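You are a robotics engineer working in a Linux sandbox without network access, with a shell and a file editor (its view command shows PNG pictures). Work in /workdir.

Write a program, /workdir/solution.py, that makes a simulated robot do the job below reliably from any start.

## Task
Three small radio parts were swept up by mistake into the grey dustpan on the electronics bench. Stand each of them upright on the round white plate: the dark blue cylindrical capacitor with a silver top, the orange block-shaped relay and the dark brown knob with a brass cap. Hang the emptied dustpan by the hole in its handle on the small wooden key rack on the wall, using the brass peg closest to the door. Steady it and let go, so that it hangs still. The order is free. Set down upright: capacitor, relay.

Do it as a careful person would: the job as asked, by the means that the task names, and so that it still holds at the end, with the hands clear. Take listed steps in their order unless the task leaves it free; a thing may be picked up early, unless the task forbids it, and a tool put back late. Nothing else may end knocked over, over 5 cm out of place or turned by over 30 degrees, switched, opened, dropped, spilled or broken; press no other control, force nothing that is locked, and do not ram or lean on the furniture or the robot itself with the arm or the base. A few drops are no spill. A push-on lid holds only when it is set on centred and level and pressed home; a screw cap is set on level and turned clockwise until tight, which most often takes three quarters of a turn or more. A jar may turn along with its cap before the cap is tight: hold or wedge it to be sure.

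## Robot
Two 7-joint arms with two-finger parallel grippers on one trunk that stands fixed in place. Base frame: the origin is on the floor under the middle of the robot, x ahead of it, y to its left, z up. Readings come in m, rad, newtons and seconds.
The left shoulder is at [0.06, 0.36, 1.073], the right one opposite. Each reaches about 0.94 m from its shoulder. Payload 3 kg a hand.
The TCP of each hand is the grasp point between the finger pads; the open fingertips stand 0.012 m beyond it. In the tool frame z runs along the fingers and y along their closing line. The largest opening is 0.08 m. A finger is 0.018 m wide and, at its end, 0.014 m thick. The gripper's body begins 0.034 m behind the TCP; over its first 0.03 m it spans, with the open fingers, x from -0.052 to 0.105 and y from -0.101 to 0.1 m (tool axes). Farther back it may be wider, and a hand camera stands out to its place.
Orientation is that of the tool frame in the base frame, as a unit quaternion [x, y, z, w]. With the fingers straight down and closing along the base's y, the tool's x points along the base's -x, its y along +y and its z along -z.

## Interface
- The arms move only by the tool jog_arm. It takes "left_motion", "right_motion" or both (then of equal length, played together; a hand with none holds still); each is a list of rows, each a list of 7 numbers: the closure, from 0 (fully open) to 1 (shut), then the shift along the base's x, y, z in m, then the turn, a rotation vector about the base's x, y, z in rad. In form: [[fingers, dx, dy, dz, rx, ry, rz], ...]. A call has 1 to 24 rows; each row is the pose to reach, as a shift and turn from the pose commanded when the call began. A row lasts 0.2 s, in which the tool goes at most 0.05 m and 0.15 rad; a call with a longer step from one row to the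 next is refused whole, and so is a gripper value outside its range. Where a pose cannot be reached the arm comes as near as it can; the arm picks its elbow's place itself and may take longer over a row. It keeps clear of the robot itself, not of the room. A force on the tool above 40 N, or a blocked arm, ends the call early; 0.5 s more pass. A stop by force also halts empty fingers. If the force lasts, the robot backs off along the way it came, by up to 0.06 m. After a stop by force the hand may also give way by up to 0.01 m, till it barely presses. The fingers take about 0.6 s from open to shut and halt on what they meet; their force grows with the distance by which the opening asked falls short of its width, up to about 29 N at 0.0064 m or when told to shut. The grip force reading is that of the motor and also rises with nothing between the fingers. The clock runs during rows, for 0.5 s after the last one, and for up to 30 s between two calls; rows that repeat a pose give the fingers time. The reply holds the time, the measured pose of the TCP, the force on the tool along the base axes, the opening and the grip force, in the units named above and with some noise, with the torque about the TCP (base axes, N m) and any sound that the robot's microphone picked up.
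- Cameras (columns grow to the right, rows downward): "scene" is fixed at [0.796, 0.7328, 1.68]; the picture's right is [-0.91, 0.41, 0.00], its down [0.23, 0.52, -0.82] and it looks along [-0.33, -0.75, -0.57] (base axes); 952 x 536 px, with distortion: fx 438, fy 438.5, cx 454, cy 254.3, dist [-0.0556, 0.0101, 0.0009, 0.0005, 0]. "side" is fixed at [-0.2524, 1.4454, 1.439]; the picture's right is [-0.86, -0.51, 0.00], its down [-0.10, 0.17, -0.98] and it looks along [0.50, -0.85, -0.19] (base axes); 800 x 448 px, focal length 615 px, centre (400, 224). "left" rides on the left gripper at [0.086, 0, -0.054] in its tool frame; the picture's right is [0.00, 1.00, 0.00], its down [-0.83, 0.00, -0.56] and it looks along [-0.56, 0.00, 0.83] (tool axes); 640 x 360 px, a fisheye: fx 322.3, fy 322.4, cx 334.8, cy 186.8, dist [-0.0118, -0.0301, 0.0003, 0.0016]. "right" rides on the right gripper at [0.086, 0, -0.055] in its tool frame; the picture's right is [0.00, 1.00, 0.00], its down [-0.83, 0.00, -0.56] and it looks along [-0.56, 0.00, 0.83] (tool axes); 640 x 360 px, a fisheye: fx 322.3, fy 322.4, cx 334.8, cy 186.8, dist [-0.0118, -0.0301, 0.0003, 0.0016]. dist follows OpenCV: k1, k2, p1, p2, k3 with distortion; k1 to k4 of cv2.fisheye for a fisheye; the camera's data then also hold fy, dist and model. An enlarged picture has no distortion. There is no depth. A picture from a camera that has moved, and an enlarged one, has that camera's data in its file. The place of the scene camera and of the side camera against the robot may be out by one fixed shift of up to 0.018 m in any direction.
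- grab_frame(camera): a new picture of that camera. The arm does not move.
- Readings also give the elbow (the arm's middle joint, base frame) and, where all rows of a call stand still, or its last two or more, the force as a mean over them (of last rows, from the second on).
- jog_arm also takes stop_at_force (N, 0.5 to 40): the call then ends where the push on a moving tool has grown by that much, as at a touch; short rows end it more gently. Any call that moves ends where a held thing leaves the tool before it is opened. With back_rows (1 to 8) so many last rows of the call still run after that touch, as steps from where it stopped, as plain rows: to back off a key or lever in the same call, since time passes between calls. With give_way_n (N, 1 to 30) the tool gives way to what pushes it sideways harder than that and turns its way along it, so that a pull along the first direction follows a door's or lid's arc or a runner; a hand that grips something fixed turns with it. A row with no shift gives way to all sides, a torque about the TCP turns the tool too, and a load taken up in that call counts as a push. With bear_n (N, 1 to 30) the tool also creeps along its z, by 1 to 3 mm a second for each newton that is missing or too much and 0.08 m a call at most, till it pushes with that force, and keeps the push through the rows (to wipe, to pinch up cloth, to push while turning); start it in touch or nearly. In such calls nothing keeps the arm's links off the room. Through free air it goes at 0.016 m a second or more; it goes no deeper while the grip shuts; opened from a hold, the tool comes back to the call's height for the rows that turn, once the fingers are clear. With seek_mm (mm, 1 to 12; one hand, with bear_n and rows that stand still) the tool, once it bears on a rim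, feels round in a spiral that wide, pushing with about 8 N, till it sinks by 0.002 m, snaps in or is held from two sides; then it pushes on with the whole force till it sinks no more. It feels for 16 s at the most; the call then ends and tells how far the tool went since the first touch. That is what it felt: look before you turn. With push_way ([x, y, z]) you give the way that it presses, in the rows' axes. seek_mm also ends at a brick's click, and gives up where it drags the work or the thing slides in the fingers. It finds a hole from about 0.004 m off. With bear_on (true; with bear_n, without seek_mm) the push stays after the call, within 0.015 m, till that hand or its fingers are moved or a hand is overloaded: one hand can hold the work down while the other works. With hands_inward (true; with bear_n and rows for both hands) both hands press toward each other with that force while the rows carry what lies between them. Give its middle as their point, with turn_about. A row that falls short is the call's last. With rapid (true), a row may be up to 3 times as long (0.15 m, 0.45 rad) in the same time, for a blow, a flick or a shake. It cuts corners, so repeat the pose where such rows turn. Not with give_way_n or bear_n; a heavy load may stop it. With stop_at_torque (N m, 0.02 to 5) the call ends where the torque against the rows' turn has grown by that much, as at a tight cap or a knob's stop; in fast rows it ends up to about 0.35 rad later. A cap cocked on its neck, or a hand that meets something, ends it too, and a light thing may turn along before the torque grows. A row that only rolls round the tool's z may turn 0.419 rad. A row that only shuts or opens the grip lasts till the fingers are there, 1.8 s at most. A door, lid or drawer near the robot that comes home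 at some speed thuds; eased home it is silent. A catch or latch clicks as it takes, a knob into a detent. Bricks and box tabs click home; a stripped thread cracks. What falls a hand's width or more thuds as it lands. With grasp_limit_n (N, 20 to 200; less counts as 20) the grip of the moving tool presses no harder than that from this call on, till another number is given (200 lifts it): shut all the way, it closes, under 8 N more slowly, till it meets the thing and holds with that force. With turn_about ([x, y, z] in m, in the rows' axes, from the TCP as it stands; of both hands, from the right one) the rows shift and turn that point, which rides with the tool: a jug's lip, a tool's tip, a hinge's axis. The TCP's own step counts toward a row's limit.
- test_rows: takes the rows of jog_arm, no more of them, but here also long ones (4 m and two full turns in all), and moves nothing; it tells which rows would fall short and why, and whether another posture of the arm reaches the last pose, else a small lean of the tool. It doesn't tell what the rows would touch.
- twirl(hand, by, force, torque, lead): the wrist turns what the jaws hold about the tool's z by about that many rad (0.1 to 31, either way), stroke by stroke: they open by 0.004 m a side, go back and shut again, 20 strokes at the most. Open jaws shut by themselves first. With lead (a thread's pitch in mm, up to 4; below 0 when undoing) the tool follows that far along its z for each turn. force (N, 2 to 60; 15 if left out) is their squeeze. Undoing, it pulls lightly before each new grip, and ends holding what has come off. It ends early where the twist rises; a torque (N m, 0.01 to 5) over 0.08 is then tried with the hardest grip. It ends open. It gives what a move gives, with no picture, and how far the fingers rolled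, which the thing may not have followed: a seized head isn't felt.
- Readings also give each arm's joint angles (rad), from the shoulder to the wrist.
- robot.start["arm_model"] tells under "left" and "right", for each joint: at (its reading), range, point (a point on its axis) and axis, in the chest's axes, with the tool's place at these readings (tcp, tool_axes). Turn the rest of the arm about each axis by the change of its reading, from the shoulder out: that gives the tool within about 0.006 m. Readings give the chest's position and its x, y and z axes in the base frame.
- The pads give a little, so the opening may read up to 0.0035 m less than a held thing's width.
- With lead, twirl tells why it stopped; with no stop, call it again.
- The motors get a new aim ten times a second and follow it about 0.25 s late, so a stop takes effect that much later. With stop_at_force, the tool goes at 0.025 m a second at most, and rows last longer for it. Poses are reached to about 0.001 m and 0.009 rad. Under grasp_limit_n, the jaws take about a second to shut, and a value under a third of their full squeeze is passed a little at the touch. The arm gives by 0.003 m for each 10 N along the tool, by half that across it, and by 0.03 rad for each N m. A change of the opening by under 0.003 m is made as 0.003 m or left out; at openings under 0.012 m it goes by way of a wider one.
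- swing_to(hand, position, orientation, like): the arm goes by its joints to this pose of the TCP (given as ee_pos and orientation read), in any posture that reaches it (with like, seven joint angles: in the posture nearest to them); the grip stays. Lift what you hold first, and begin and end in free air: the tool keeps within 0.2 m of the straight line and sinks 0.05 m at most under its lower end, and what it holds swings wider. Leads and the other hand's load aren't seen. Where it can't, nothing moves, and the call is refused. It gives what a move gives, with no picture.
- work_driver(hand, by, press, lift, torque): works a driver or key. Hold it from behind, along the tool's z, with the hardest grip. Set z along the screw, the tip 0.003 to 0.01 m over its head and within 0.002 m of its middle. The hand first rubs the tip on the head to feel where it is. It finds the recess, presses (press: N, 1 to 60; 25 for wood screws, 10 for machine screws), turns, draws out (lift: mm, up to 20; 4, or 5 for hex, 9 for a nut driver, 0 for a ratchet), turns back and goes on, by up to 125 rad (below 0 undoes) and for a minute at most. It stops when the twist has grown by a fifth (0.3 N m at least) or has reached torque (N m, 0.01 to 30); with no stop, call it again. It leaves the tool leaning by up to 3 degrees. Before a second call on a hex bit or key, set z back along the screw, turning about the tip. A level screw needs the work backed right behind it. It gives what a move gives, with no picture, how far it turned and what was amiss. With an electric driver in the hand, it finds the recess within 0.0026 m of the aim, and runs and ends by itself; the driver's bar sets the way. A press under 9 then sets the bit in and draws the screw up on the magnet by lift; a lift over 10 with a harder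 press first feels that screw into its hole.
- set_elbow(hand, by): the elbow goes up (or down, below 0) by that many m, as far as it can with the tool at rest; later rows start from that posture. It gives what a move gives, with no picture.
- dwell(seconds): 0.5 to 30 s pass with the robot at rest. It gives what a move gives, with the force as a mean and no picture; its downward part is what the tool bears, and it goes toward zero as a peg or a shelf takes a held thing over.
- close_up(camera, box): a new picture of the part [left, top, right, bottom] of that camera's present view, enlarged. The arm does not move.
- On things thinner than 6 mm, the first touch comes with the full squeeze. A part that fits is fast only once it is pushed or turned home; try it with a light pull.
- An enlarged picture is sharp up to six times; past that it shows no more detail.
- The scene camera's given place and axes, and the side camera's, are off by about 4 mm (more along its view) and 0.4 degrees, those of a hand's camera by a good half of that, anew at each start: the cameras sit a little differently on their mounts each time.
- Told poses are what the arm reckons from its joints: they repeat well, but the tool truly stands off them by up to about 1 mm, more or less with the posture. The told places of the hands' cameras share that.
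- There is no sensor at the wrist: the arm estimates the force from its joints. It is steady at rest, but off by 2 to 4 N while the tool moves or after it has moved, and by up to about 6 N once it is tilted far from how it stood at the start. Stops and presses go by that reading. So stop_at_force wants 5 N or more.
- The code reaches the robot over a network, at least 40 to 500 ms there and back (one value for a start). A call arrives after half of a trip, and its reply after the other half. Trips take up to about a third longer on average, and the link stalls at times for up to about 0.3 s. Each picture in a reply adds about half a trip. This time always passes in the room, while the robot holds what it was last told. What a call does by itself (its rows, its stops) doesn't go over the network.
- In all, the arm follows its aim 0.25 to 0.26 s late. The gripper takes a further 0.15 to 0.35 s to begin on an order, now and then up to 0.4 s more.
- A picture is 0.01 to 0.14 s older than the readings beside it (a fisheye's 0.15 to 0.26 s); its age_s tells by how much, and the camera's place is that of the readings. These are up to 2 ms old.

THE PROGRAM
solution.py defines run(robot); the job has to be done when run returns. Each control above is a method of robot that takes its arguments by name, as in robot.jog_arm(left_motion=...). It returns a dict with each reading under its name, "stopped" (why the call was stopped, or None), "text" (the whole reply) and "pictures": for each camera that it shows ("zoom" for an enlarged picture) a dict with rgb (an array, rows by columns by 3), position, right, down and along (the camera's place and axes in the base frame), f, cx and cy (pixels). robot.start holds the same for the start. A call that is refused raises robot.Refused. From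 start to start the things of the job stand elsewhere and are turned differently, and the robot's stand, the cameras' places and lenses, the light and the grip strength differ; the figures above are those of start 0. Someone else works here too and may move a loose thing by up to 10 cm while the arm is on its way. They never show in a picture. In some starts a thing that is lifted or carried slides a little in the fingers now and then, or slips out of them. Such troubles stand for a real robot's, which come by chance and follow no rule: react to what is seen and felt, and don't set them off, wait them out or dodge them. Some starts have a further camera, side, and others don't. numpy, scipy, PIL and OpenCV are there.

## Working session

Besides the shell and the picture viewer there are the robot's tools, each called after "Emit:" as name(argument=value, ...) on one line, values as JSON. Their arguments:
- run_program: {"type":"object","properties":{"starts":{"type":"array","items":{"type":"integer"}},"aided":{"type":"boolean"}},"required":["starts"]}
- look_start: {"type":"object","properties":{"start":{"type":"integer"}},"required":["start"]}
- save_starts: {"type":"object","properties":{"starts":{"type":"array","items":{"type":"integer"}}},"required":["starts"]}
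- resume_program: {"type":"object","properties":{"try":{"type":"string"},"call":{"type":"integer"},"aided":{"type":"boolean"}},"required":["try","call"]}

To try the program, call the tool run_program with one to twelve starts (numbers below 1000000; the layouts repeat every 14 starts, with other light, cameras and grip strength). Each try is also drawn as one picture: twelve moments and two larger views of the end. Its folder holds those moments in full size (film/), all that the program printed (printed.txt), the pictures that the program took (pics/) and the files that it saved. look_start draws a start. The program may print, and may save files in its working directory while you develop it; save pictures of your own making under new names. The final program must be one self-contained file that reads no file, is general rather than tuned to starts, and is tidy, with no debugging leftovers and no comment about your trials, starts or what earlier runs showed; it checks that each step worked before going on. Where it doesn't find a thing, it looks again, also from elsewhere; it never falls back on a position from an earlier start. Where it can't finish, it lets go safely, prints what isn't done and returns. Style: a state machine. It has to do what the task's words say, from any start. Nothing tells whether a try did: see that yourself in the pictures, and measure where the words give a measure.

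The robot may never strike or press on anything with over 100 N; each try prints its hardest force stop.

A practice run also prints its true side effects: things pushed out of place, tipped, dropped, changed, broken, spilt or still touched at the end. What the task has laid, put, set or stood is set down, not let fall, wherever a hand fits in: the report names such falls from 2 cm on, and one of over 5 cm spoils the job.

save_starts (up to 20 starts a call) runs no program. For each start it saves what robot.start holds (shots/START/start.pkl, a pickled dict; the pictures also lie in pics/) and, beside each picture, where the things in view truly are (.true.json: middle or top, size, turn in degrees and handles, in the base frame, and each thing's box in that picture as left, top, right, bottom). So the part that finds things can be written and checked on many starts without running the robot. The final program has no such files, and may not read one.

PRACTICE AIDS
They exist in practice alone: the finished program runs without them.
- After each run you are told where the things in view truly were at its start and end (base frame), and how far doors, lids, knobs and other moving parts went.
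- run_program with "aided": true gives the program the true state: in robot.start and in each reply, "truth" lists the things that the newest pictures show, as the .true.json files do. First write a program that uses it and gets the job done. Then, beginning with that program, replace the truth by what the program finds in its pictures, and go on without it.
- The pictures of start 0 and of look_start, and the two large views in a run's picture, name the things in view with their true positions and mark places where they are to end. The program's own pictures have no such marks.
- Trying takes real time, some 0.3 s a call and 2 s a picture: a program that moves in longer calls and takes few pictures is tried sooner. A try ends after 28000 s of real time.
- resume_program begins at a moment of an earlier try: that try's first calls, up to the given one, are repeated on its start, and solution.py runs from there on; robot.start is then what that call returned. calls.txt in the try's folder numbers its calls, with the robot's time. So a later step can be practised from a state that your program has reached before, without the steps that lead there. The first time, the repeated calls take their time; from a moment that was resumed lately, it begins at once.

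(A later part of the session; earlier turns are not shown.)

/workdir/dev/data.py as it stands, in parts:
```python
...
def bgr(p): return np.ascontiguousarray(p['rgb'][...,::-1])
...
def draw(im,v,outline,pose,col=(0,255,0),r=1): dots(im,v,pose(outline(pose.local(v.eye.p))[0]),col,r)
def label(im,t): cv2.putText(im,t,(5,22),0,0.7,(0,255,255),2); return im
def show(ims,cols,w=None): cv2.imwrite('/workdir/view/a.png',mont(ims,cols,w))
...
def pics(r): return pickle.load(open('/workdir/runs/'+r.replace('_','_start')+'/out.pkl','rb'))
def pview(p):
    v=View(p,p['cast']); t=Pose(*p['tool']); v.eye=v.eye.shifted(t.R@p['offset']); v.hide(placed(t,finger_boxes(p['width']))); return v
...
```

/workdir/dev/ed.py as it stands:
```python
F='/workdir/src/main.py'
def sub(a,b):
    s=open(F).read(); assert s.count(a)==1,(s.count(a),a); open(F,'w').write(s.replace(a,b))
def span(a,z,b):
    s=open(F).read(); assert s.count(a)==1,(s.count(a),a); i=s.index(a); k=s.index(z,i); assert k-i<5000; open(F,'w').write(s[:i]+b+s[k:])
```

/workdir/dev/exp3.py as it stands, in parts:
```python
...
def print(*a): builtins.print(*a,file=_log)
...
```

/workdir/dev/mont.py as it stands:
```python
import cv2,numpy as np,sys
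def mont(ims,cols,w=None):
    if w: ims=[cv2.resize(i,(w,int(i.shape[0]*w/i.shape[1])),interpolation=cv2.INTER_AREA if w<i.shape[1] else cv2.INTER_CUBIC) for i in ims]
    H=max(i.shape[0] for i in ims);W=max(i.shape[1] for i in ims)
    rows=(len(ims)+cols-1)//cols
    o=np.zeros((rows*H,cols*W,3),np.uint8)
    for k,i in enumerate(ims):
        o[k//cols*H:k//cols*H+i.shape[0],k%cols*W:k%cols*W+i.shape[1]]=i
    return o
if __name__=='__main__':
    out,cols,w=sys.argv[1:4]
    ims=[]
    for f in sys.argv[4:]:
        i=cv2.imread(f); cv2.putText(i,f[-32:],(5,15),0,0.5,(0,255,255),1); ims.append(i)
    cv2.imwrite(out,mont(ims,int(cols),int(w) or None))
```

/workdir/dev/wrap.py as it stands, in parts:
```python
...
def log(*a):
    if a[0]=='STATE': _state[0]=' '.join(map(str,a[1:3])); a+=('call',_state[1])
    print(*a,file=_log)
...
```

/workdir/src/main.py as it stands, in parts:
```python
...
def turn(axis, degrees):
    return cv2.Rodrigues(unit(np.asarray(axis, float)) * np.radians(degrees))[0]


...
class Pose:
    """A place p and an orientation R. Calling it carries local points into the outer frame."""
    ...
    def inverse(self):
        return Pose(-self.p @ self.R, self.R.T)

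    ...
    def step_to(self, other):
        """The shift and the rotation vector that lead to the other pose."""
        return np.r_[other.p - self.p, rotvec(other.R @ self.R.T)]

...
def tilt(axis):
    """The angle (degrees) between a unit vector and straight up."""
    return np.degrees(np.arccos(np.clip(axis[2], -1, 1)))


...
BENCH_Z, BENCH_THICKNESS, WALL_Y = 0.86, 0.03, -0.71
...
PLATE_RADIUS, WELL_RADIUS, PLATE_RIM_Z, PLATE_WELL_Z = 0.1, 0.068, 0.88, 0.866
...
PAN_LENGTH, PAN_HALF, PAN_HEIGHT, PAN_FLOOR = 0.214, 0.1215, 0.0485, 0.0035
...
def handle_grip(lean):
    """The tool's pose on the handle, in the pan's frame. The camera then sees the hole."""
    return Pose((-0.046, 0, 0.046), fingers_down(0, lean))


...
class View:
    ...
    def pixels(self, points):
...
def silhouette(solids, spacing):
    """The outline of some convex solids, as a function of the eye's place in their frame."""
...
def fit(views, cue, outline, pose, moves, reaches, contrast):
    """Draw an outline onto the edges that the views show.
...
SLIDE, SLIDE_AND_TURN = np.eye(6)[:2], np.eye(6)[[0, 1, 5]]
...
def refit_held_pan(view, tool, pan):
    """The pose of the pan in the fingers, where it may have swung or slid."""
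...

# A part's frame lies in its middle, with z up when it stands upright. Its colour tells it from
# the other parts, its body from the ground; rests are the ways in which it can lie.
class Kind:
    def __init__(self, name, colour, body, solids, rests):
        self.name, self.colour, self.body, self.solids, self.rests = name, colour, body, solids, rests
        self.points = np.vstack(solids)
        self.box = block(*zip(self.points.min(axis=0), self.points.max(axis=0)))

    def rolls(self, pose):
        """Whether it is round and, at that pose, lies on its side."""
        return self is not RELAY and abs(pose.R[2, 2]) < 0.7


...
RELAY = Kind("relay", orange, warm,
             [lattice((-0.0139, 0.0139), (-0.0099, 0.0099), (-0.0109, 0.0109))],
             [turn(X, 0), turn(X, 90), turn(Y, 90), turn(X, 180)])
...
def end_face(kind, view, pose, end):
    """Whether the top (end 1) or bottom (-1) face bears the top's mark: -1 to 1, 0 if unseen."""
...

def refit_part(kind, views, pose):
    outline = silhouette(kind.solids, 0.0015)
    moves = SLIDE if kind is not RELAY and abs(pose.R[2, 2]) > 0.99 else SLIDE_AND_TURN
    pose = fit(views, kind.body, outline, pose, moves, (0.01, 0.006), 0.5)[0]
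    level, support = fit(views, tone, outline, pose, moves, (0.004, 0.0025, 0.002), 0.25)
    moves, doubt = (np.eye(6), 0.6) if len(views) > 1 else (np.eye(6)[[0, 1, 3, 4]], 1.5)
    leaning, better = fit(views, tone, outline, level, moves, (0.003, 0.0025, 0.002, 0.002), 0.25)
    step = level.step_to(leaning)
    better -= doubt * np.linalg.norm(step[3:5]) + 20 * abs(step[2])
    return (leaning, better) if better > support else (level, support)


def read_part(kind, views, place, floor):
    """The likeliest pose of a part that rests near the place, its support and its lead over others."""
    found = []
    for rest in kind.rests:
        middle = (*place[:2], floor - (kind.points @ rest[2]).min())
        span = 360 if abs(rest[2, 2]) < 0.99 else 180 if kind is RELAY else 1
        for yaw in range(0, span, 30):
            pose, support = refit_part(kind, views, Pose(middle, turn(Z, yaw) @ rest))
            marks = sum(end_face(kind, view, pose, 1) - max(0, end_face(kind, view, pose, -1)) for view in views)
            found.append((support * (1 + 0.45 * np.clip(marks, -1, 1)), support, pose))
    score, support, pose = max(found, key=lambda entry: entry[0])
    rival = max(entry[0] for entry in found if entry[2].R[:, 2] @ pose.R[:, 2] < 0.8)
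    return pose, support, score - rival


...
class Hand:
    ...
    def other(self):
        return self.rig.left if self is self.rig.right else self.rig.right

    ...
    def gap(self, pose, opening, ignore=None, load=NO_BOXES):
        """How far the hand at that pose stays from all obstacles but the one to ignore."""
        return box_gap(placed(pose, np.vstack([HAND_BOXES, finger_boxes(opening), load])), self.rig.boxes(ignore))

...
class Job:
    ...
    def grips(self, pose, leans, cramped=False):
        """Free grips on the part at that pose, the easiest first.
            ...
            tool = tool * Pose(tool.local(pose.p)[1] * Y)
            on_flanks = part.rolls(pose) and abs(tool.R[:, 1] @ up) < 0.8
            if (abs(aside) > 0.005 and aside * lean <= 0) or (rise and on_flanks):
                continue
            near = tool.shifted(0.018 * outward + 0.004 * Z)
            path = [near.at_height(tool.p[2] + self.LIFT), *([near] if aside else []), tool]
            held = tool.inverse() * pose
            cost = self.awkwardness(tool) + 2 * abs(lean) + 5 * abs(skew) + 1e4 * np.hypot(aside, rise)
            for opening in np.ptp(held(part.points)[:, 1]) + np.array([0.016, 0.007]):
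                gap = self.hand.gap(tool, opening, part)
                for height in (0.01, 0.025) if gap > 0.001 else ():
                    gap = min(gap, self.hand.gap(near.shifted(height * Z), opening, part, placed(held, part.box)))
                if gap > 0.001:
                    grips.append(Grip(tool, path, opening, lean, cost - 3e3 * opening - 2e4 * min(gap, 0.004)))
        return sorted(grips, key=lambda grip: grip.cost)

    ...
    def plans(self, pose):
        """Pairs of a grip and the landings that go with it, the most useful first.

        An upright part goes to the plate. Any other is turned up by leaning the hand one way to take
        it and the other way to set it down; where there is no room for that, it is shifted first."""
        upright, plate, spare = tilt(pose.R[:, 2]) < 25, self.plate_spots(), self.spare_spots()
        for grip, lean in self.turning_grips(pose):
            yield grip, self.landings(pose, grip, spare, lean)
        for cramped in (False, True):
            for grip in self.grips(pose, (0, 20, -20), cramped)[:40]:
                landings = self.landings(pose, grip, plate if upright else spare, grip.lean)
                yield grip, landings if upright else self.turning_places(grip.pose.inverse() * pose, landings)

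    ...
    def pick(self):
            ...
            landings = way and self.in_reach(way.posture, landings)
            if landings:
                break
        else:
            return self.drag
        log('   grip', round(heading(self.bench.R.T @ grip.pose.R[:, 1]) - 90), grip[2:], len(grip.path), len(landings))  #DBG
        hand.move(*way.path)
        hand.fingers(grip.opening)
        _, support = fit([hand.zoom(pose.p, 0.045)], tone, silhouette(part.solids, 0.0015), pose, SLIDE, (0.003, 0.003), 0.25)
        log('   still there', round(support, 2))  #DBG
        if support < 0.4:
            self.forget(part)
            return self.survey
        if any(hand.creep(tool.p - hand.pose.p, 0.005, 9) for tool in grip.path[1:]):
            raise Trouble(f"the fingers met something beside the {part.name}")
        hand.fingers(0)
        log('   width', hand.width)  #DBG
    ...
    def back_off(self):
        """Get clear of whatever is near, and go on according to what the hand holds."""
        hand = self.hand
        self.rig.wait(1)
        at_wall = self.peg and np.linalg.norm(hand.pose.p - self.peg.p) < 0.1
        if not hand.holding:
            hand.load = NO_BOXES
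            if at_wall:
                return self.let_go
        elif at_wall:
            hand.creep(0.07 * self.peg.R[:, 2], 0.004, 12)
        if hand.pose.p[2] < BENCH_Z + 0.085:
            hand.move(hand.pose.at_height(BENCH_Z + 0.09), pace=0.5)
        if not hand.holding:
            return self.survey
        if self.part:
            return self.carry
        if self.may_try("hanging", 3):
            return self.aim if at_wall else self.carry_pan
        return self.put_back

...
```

View /workdir/view/a.png

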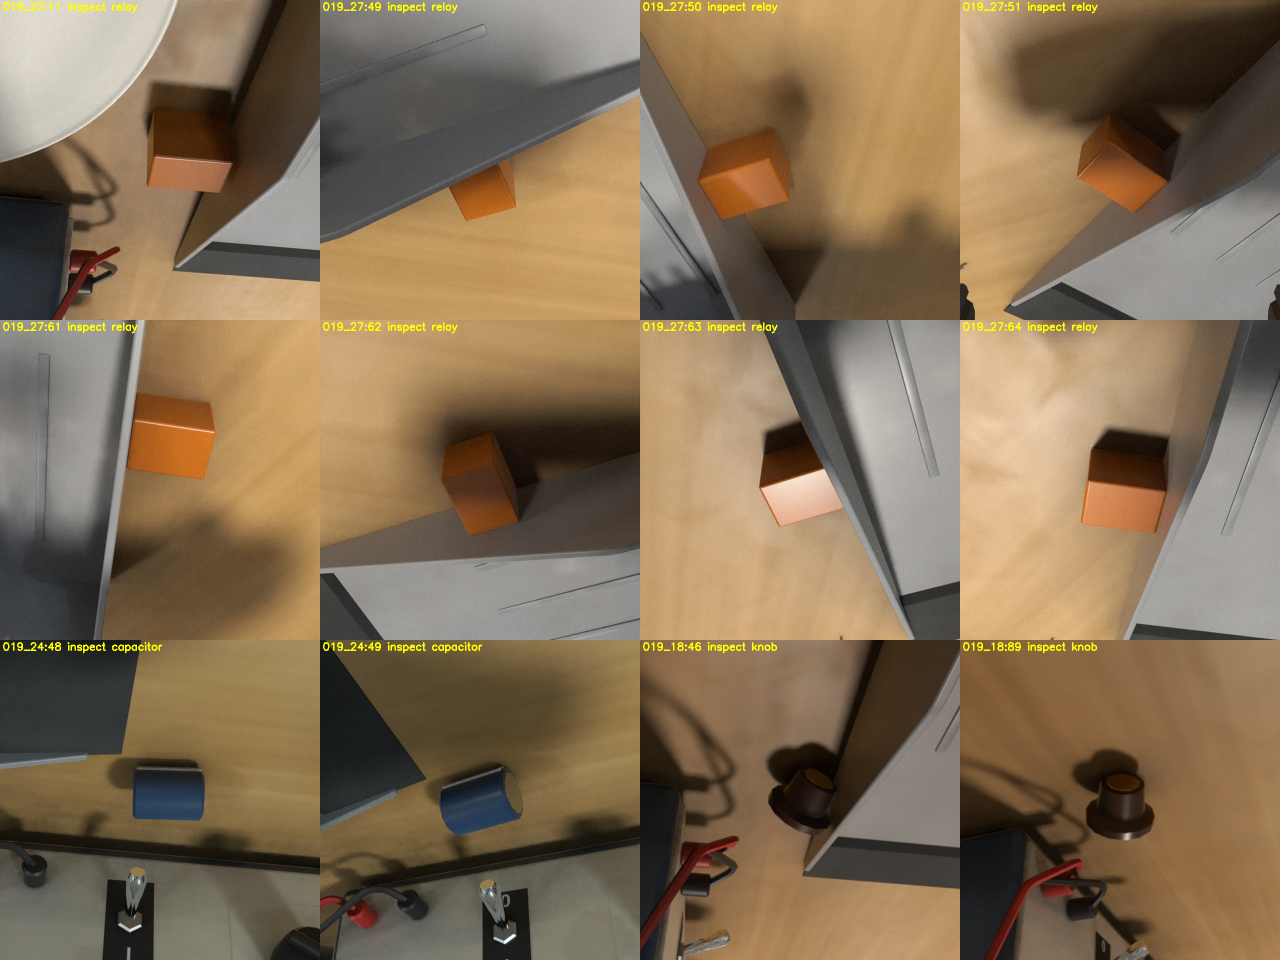

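```bash
cd /workdir/dev && (OMP_NUM_THREADS=1 timeout 280 python t21.py 019_27 019_18 019_8 019_3 | cut -c1-200) ; python - <<'E'
from ed import *
sub('''                gap = self.hand.gap(tool, opening, part)
                for height''','''                gap = min(self.hand.gap(tool, opening, part), self.hand.gap(tool, width, part))
                for height''')
sub('''            for opening in np.ptp(held(part.points)[:, 1]) + np.array([0.016, 0.007]):
''','''            width = np.ptp(held(part.points)[:, 1])
            for opening in (width + 0.016, width + 0.007):
''')
sub('''        for cramped in (False, True):
            for grip in self.grips(pose, (0, 20, -20), cramped)[:40]:''','''        for leans, cramped in product(((0, 20, -20), (35, -35)), (False, True)):
            for grip in self.grips(pose, leans, cramped)[:40]:''')
sub("at_wall = self.peg and np","at_wall = self.pan_grip and np")
span('''# A part's frame lies in its middle''','''        self.points = np.vstack(solids)''','''class Kind:
    """One of the radio parts. Its frame lies in its middle, with z up when it stands upright.

    Its colour tells it from other things; its hue also takes in its shaded and shiny faces.
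    The rests are the ways in which it can lie."""

    def __init__(self, name, colour, hue, solids, rests):
        self.name, self.colour, self.hue, self.solids, self.rests = name, colour, hue, solids, rests
''')
sub('''    def rolls(self, pose):''','''    def body(self, view):
        return (self.colour(view) + self.hue(view)) / 2

    def rolls(self, pose):''')
E
echo; OMP_NUM_THREADS=1 timeout 280 python t21.py 019_27 019_18 019_8 019_3 | cut -c1-200
```

```text
019_27 relay t3 y102 [  50. -165.   79.]: #11 e64 t90@-43 0.39/0.00
019_27 relay t3 y102 [  50. -165.   79.]: #45 e77 t0@0 0.00/0.00
019_27 relay t180 y-15 [  89. -137.   11.]: hid | #50 e2 t180@75 0.85/0.17 | #51 e2 t90@-100 0.54/0.14 | #52 e2 t90@-105 0.46/0.16
019_27 8 cases
019_18 relay t180 y10 [111.  -4.  15.]: #24 e1 t180@100 0.90/0.07 | #25 e4 t90@97 0.61/0.04 | #26 e2 t179@58 0.69/0.06 | #27 e2 t179@-49 0.67/0.07
019_18 relay t180 y173 [137.  56.  15.]: #29 e1 t180@85 0.74/0.05 | #30 e2 t173@-79 0.61/0.12 | #31 e2 t178@-80 0.68/0.15 | #32 e2 t178@-96 0.68/0.16
019_18 knob t111 y-97 [ 134. -133.   10.]: #46 e3 t110@160 0.78/0.11 | #47 e3 t110@160 0.79/0.14 | #48 e3 t110@160 0.79/0.14 | #49 e3 t110@160 0.78/0.15
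019_18 knob t111 y-97 [ 134. -133.   10.]: #71 e3 t110@160 0.83/0.22
019_18 22 cases
019_8 capacitor t0 y-29 [  88. -196.   13.]: #54 e79 t90@-22 0.40/0.08
019_8 15 cases
019_3 relay t90 y76 [134.  59.  14.]: #21 e1 t180@-16 0.90/0.05 | #22 e1 t90@-15 0.75/0.00 | #23 e1 t90@-14 0.69/0.12 | #24 e1 t90@-14 0.65/0.14
019_3 20 cases

019_27 relay t3 y102 [  50. -165.   79.]: #11 e65 t0@0 0.38/0.00
019_27 relay t3 y102 [  50. -165.   79.]: #45 e77 t0@0 0.00/0.00
019_27 relay t180 y-15 [  89. -137.   11.]: hid | #50 e2 t180@-105 0.85/0.16 | #51 e2 t90@-100 0.56/0.14 | #52 e2 t90@-105 0.46/0.12
019_27 8 cases
019_18 relay t180 y10 [111.  -4.  15.]: #24 e1 t180@-81 0.90/0.08 | #25 e2 t176@89 0.70/0.00 | #26 e2 t179@56 0.70/0.07 | #27 e2 t179@-45 0.67/0.08
019_18 relay t180 y173 [137.  56.  15.]: #29 e1 t180@85 0.73/0.05 | #30 e2 t173@-78 0.61/0.15 | #31 e2 t178@-80 0.68/0.14 | #32 e2 t178@-92 0.68/0.17
019_18 knob t111 y-97 [ 134. -133.   10.]: #46 e3 t110@160 0.78/0.11 | #47 e3 t110@160 0.79/0.14 | #48 e3 t110@160 0.79/0.14 | #49 e3 t110@160 0.78/0.14
019_18 knob t111 y-97 [ 134. -133.   10.]: #71 e3 t110@160 0.82/0.17
019_18 22 cases
019_8 capacitor t0 y-29 [  88. -196.   13.]: #54 e79 t90@-22 0.40/0.08
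019_8 15 cases
019_3 relay t90 y76 [134.  59.  14.]: #21 e1 t180@-16 0.90/0.04 | #22 e1 t176@-30 0.75/0.00 | #23 e1 t90@-14 0.69/0.12 | #24 e1 t90@-15 0.65/0.13
019_3 20 cases
```

```bash
cd /workdir/dev && cp ../src/main.py /tmp/main_v5.py && python - <<'E'
from ed import *
sub('''    def body(self, view):
        return (self.colour(view) + self.hue(view)) / 2

''','')
span('''    Its colour tells it from other things; its hue''','''        self.points = np.vstack(solids)''','''    The cue colour tells it from other things; the cue body also takes in its shaded and shiny
    faces. The rests are the ways in which it can lie."""

    def __init__(self, name, colour, body, solids, rests):
        self.name, self.colour, self.body, self.solids, self.rests = name, colour, body, solids, rests
        self.outline = silhouette(solids, 0.0015)
''')
span("def refit_part(kind, views, pose):","def read_part",'''def judge_part(kind, views, pose):
    """A pose's support, with a little play for each view, and its score with the marks on its ends."""
    seen, supports = zip(*(fit([view], tone, kind.outline, pose, SLIDE, (0.003, 0.002), 0.25) for view in views))
    marks = sum(end_face(kind, view, there, 1) - max(0, end_face(kind, view, there, -1))
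                for view, there in zip(views, seen))
    return np.mean(supports) * np.array([1, 1 + 0.45 * np.clip(marks, -1, 1)])


def refit_part(kind, views, pose):
    """A part's pose near a given level one, with its support and score. It leans only if that fits clearly better."""
    moves = SLIDE if kind is not RELAY and abs(pose.R[2, 2]) > 0.99 else SLIDE_AND_TURN
    pose = fit(views, kind.body, kind.outline, pose, moves, (0.01, 0.006), 0.5)[0]
    level = fit(views, tone, kind.outline, pose, moves, (0.004, 0.003, 0.0025), 0.25)[0]
    moves, doubt = (np.eye(6), 0.6) if len(views) > 1 else (np.eye(6)[[0, 1, 3, 4]], 1.5)
    leaning = fit(views, tone, kind.outline, level, moves, (0.003, 0.003, 0.0025, 0.002), 0.25)[0]
    step = level.step_to(leaning)
    trust = 1 - doubt * np.linalg.norm(step[3:5]) - 20 * abs(step[2])
    return max((level, *judge_part(kind, views, level)), (leaning, *trust * judge_part(kind, views, leaning)),
               key=lambda found: found[1])


''')
span("            pose, support = refit_part(kind, views, Pose(middle","    return pose, support, score - rival",'''            found.append(refit_part(kind, views, Pose(middle, turn(Z, yaw) @ rest)))
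    pose, support, score = max(found, key=lambda entry: entry[2])
    rival = max(score for other, _, score in found if other.R[:, 2] @ pose.R[:, 2] < 0.8)
''')
sub("tone, silhouette(part.solids, 0.0015), pose","tone, part.outline, pose")
E
OMP_NUM_THREADS=1 timeout 570 python t21.py 019_27 019_18 019_8 019_3 019_24 019_26 016_21 016_24 016_0 016_4| cut -c1-200
```

```text
019_27 relay t3 y102 [  50. -165.   79.]: #11 e64 t90@-43 0.39/0.00
019_27 relay t3 y102 [  50. -165.   79.]: #45 e77 t0@0 0.00/0.00
019_27 relay t180 y-15 [  89. -137.   11.]: hid | #50 e2 t180@-105 0.85/0.17 | #51 e1 t180@77 0.83/0.01 | #52 e2 t90@-105 0.58/0.17
019_27 8 cases
019_18 relay t180 y10 [111.  -4.  15.]: #24 e1 t180@100 0.90/0.08 | #25 e3 t180@-81 0.94/0.13 | #26 e2 t180@-79 0.85/0.10 | #27 e1 t180@-81 0.88/0.16
019_18 relay t180 y173 [137.  56.  15.]: #29 e1 t180@-95 0.73/0.05 | #30 e2 t173@-77 0.66/0.07 | #31 e2 t178@-78 0.71/0.11 | #32 e2 t178@-92 0.73/0.14
019_18 knob t111 y-97 [ 134. -133.   10.]: #46 e3 t110@161 0.78/0.10 | #47 e3 t110@160 0.78/0.12 | #48 e3 t110@160 0.77/0.11 | #49 e3 t110@160 0.78/0.12
019_18 knob t111 y-97 [ 134. -133.   10.]: #71 e3 t110@160 0.81/0.18
019_18 22 cases
019_8 capacitor t0 y-29 [  88. -196.   13.]: #54 e76 t90@-46 0.39/0.07
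019_8 15 cases
019_3 20 cases
019_24 13 cases
019_26 15 cases
016_21 capacitor t90 y105 [274.  72.   9.]: #111 e1 t90@15 0.83/0.08
016_21 33 cases
016_24 capacitor t90 y4 [  86. -146.   10.]: #51 e7 t90@93 0.61/0.04
016_24 24 cases
016_0 relay t180 y-96 [110. -76.  15.]: #11 e1 t180@-7 0.86/0.17 | #12 e1 t175@-44 0.87/0.19
016_0 relay t90 y45 [143.  -1.  18.]: #17 e1 t88@49 0.82/0.00 | #18 e1 t90@-132 0.82/0.19
016_0 capacitor t90 y-88 [ 119. -138.   10.]: #79 e5 t90@31 0.52/0.07 | hid | #82 e1 t90@-178 0.76/0.18
016_0 capacitor t90 y-88 [ 119. -138.   10.]: #95 e67 t90@-49 0.49/0.03
016_0 28 cases
016_4 22 cases
```

```bash
cd /workdir/dev && cat > margins.py <<'E'
import sys,glob,re,collections
D=collections.defaultdict(list)
for pat in sys.argv[1:]:
  for f in sorted(glob.glob(f'/workdir/runs/{pat}/log.txt')):
    s=f.split('/')[-2].replace('start',''); hung=False; L=[l.strip() for l in open(f) if not re.match(r'\s*(pic|way|moved|STOP|untwist)',l)]
    for l,nx in zip(L,L[1:]+['']):
        w=l.split()
        if not w: continue
        if w[0]=='hung': hung=True
        if w[0] in('bench','rack','peg','held','hung','lift','still') or l.startswith('plate again'): D[w[0]].append((float(w[-1]),s))
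        elif w[0]=='calibrate': D['cal'].append((float(w[-1]),s))
        elif w[0]=='plate,':
            D['plate0'].append((float(w[-2]),s))
            if not hung: D['pan0'].append((float(w[-1]),s))
        elif w[0]=='spot': D['spot '+w[1]+(' near' if nx.startswith('read') else '')].append((round(float(w[-1]),2),s))
        elif w[0]=='read' and not nx.startswith('spot'): D['read '+w[1]].append((float(w[-2]),s)); D['lead '+w[1]].append((float(w[-1]),s))
for k,v in sorted(D.items()): v.sort(); print(f'{k:20} n{len(v)} med {v[len(v)//2][0]}',*[f'{a}({b})' for a,b in v[:5]])
E
python margins.py '017_*'
```

```text
bench                n12 med 0.98 0.88(017_35) 0.91(017_33) 0.92(017_37) 0.96(017_38) 0.97(017_39)
cal                  n27 med 0.84 0.65(017_46) 0.71(017_60) 0.74(017_32) 0.75(017_35) 0.77(017_38)
held                 n48 med 0.7 0.53(017_33) 0.54(017_38) 0.55(017_39) 0.56(017_40) 0.57(017_60)
hung                 n24 med 0.9 0.88(017_34) 0.89(017_32) 0.89(017_32) 0.89(017_34) 0.89(017_36)
lead capacitor       n26 med 0.7 0.22(017_38) 0.62(017_32) 0.64(017_32) 0.64(017_40) 0.66(017_33)
lead knob            n26 med 0.26 0.21(017_35) 0.22(017_38) 0.22(017_40) 0.23(017_32) 0.23(017_37)
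lead relay           n26 med 0.39 0.22(017_35) 0.24(017_40) 0.26(017_37) 0.26(017_39) 0.27(017_35)
lift                 n12 med 0.94 0.87(017_41) 0.92(017_39) 0.93(017_33) 0.93(017_38) 0.93(017_46)
pan0                 n60 med 0.79 0.69(017_37) 0.69(017_37) 0.7(017_35) 0.7(017_37) 0.71(017_34)
peg                  n24 med 0.9 0.78(017_34) 0.85(017_33) 0.85(017_46) 0.86(017_33) 0.86(017_35)
plate                n36 med 0.64 0.49(017_33) 0.53(017_33) 0.53(017_40) 0.55(017_34) 0.55(017_39)
plate0               n84 med 1.0 0.77(017_38) 0.77(017_38) 0.85(017_38) 0.85(017_38) 0.87(017_32)
rack                 n12 med 0.97 0.89(017_38) 0.89(017_41) 0.91(017_32) 0.91(017_46) 0.96(017_36)
read capacitor       n26 med 0.92 0.83(017_38) 0.87(017_32) 0.89(017_33) 0.89(017_34) 0.9(017_32)
read knob            n26 med 0.97 0.93(017_36) 0.93(017_46) 0.94(017_33) 0.95(017_32) 0.95(017_35)
read relay           n26 med 0.75 0.65(017_34) 0.66(017_33) 0.67(017_37) 0.7(017_41) 0.71(017_36)
spot capacitor       n42 med 0.3 0.17(017_36) 0.18(017_37) 0.18(017_38) 0.19(017_34) 0.19(017_37)
spot capacitor near  n26 med 0.4 0.3(017_38) 0.32(017_34) 0.33(017_39) 0.34(017_32) 0.34(017_35)
spot knob            n42 med 0.3 0.19(017_46) 0.19(017_46) 0.23(017_35) 0.25(017_39) 0.26(017_39)
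spot knob near       n26 med 0.4 0.3(017_33) 0.36(017_38) 0.37(017_35) 0.37(017_46) 0.38(017_33)
spot relay           n42 med 0.46 0.3(017_37) 0.3(017_39) 0.31(017_34) 0.31(017_35) 0.31(017_37)
spot relay near      n27 med 0.5 0.48(017_32) 0.48(017_37) 0.49(017_32) 0.49(017_35) 0.49(017_35)
still                n41 med 0.84 0.1(017_32) 0.1(017_33) 0.73(017_46) 0.74(017_35) 0.76(017_39)
```

```bash
cd /workdir/dev && grep -B1 "held" ../runs/017_start33/log.txt ../runs/017_start38/log.txt | cut -c1-120 | grep -v '^--'; grep -B2 "read capac" ../runs/017_start38/log.txt; cat > tt.py <<'E'
from data import *
ims=[]
for r,n in (('017_34',10),('017_33',10),('017_33',7)):
    p=pics(r)[n]; v=pview(p); c=np.array(p['truth']['relay']['centre']); pose,s,l=read_part(RELAY,[v],c,PLATE_WELL_Z if n>7 else BENCH_Z+PAN_FLOOR); im=bgr(p); draw(im,v,RELAY.outline,pose,r=2); q=np.int32(v.pixels(c)); h=im.shape[0]//5
    ims.append(label(cv2.resize(im[q[1]-h:q[1]+h,q[0]-h*16//9:q[0]+h*16//9],(640,360)),f'{r} {s:.2f} {l:.2f} t{tilt(pose.R[:,2]):.0f}'))
for r in ('017_33','017_38','017_39'):
    best=[]
    for p in pics(r):
        if p['state'].split()[:1] in (['aim'],['thread'],['carry_pan']) and p['rgb'].shape[0]==360:
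            v=pview(p); t=Pose(*p['tool']); pan,s=refit_held_pan(v,t,t*handle_grip(12).inverse()); im=bgr(p); draw(im,v,pan_from_behind,pan); best.append((s,label(im,f'{r} {s:.2f}')))
    ims.append(min(best,key=lambda e:e[0])[1])
show(ims,2,640)
E
OMP_NUM_THREADS=1 python tt.py
```

```text
../runs/017_start33/log.txt-   pic 29
../runs/017_start33/log.txt:   held [-0.254 -0.476 -0.116] [-47.118   0.131  45.405] 0.72
../runs/017_start33/log.txt-   pic 30
../runs/017_start33/log.txt:   held [-0.274  3.051 -0.328] [-47.214  -0.58   41.441] 0.53
../runs/017_start33/log.txt-   pic 32
../runs/017_start33/log.txt:   held [ 0.42  -1.975  0.361] [-47.348  -0.027  44.771] 0.7
../runs/017_start33/log.txt-   pic 33
../runs/017_start33/log.txt:   held [0.026 0.209 0.101] [-47.177   0.164  44.336] 0.65
../runs/017_start38/log.txt-   pic 25
../runs/017_start38/log.txt:   held [-0.118 -0.03  -0.161] [-44.9    -0.232  44.903] 0.7
../runs/017_start38/log.txt-   pic 26
../runs/017_start38/log.txt:   held [-0.426  2.089 -0.251] [-45.346  -0.881  41.873] 0.54
../runs/017_start38/log.txt-   pic 28
../runs/017_start38/log.txt:   held [ 0.312 -2.07   0.196] [-45.334  -0.091  45.065] 0.73
../runs/017_start38/log.txt-   pic 29
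../runs/017_start38/log.txt:   held [-0.014  0.056  0.148] [-45.751  -0.172  45.453] 0.64
   pic 15
   spot capacitor [0.442 0.264 0.875] 0.39
   read capacitor [-80] [0.446 0.262 0.876] 0 0.92 0.72
--
   pic 18
   spot capacitor [ 0.663 -0.007  0.878] 0.3
   read capacitor [10] [ 0.667 -0.003  0.878] 0 0.83 0.22
```

View /workdir/view/a.png

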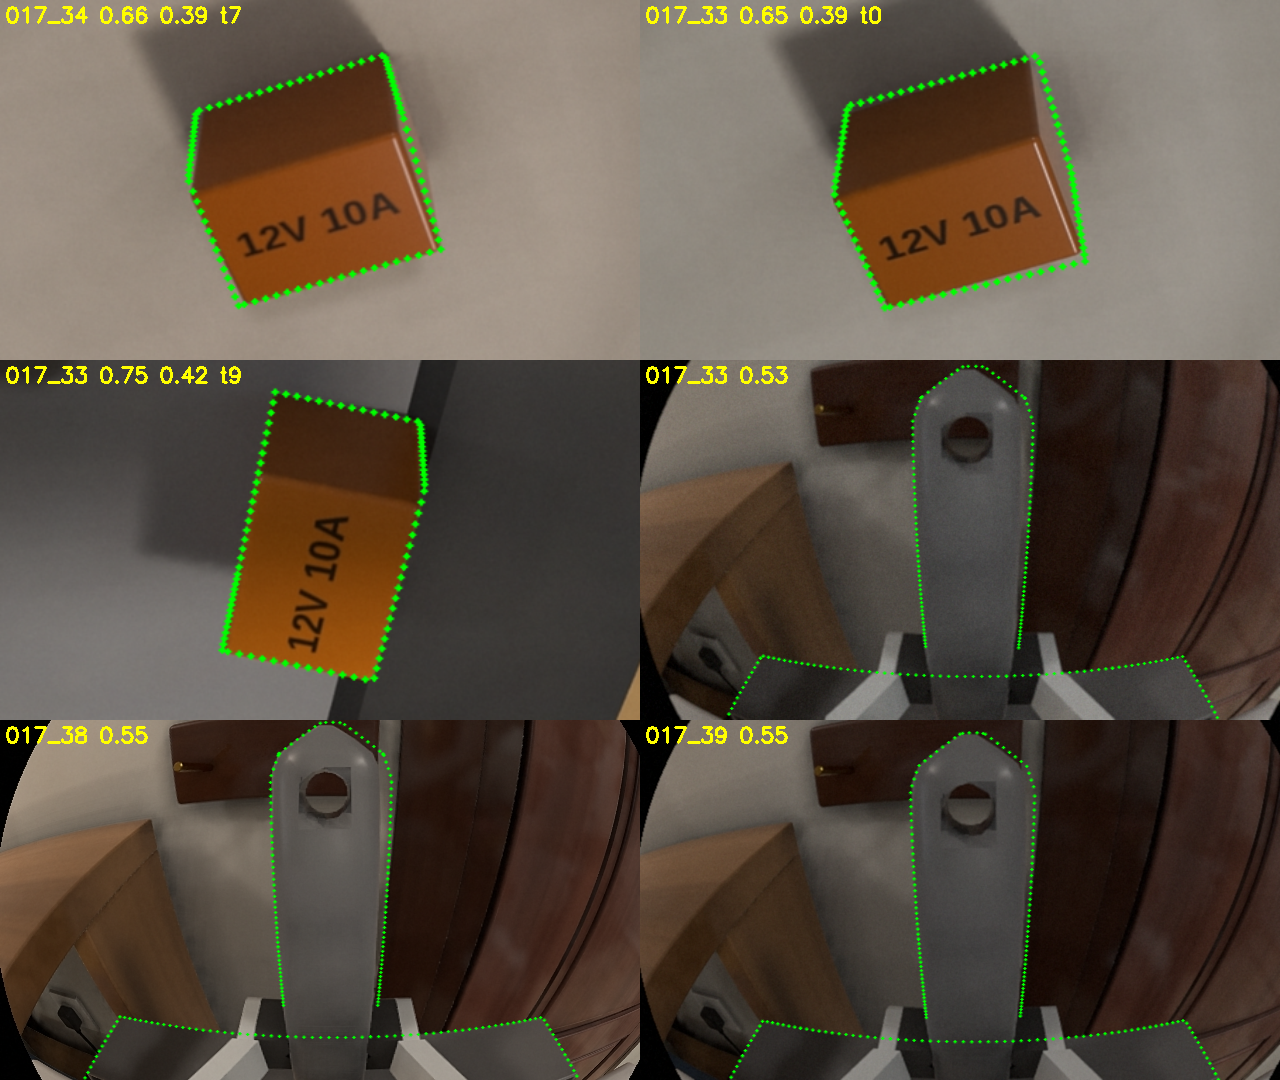

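```bash
cd /workdir && for r in 019_3 019_8 013_2{0,1,2,3,4,5,6,7,8,9} 013_3{0,1}; do python dev/story.py $r | grep -A1 SLIP | sed "s/^/$r/" | cut -c1-200; done
```

```text
019_3  GRIP y-27 o38 l0 p2 w16 kno>(216,-37,9)t4 !SLIP #48:kno(216,-37,8)t0,0.83,0.07 #49:kno(216,-37,9)t5,0.7,0.18 #50:kno(216,-37,9)t5,0.67,0.19 #51:kno(216,-37,9)t4,0.72,0.25 
019_3  GRIP y0 o42 l-20 p2 w25 kno>(21,-305,14)t1 touch-1 #54:kno(22,-304,14)t0,0.93,0.24 #55:cap(39,-2,16)t0,0.92,0.67 
019_3--
019_3  GRIP y-161 o35 l-30 p2 w18 cap>(108,-35,17)t1 !SLIP #76:cap(109,-36,16)t0,0.78,0.51 
019_3  GRIP y-23 o35 l0 p2 w19 cap>(-19,-356,19)t2 touch-1 #79:cap(-18,-356,18)t0,0.96,0.75
019_8  GRIP y-210 o42 l-12 p2 w16 kno>(117,-1,19)t44 !SLIP kno>(109,7,12)t0 #36:kno(110,8,11)t0,0.98,0.22 
019_8  GRIP y-23 o41 l0 p2 w16 kno>(102,-23,12)t0 !SLIP #40:kno(102,-23,11)t0,0.97,0.24 
019_8  GRIP y-23 o41 l0 p2 w16 kno>(-52,-298,14)t0 touch0 #43:kno(-52,-296,14)t0,0.95,0.35 #44:cap(41,1,16)t0,0.91,0.71 
013_20  GRIP y-2 o46 l0 p2 w28 rel>(154,-4,15)t0 !SLIP #10:rel(155,-6,14)t0,0.92,0.33 
013_20  GRIP y8 o44 l0 p2 w28 rel>(-34,-213,17)t1 touch0 #13:rel(-33,-214,17)t0,0.91,0.58 #14:kno(101,18,11)t0,0.97,0.22 
013_24  GRIP y0 o35 l0 p2 w20 cap>(21,-107,16)t0 !SLIP #19:cap(22,-108,16)t0,0.73,0.51 !#19  to take the capacitor #22:cap(22,-107,16)t0,0.69,0.53 !#22  to take the capacitor #25:cap(22,-107,16)t0,0.7
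013_25  GRIP y0 o35 l0 p2 w19 cap>(38,-18,16)t0 !SLIP #22:cap(39,-18,16)t0,0.92,0.71 
013_25  GRIP y0 o35 l0 p2 w19 cap>(17,-262,19)t0 touch-0 #25:cap(18,-262,18)t0,0.91,0.67 w22 dus>(25,0,32)t0 !SLIP w22 dus>(8,-1,32)t0 !SLIP w22 dus>(-218,-476,310)t79
013_26  GRIP y-2 o47 l0 p2 w28 !SLIP #11:rel(158,-2,14)t0,0.82,0.41 
013_26  GRIP y1 o44 l0 p2 w28 rel>(-11,-211,17)t1 touch-1 #14:rel(-11,-211,17)t0,0.86,0.56 #15:kno(102,19,11)t0,0.97,0.25 
013_27  GRIP y0 o35 l0 p2 w19 cap>(16,-89,13)t90 !SLIP #80:cap(16,-89,13)t90,0.71,0.02 #81:cap(15,-90,13)t90,0.74,0.29 !#81  to take the capacitor #84:cap(16,-89,13)t90,0.74,0.02 #85:cap(15,-90,13)t90
```

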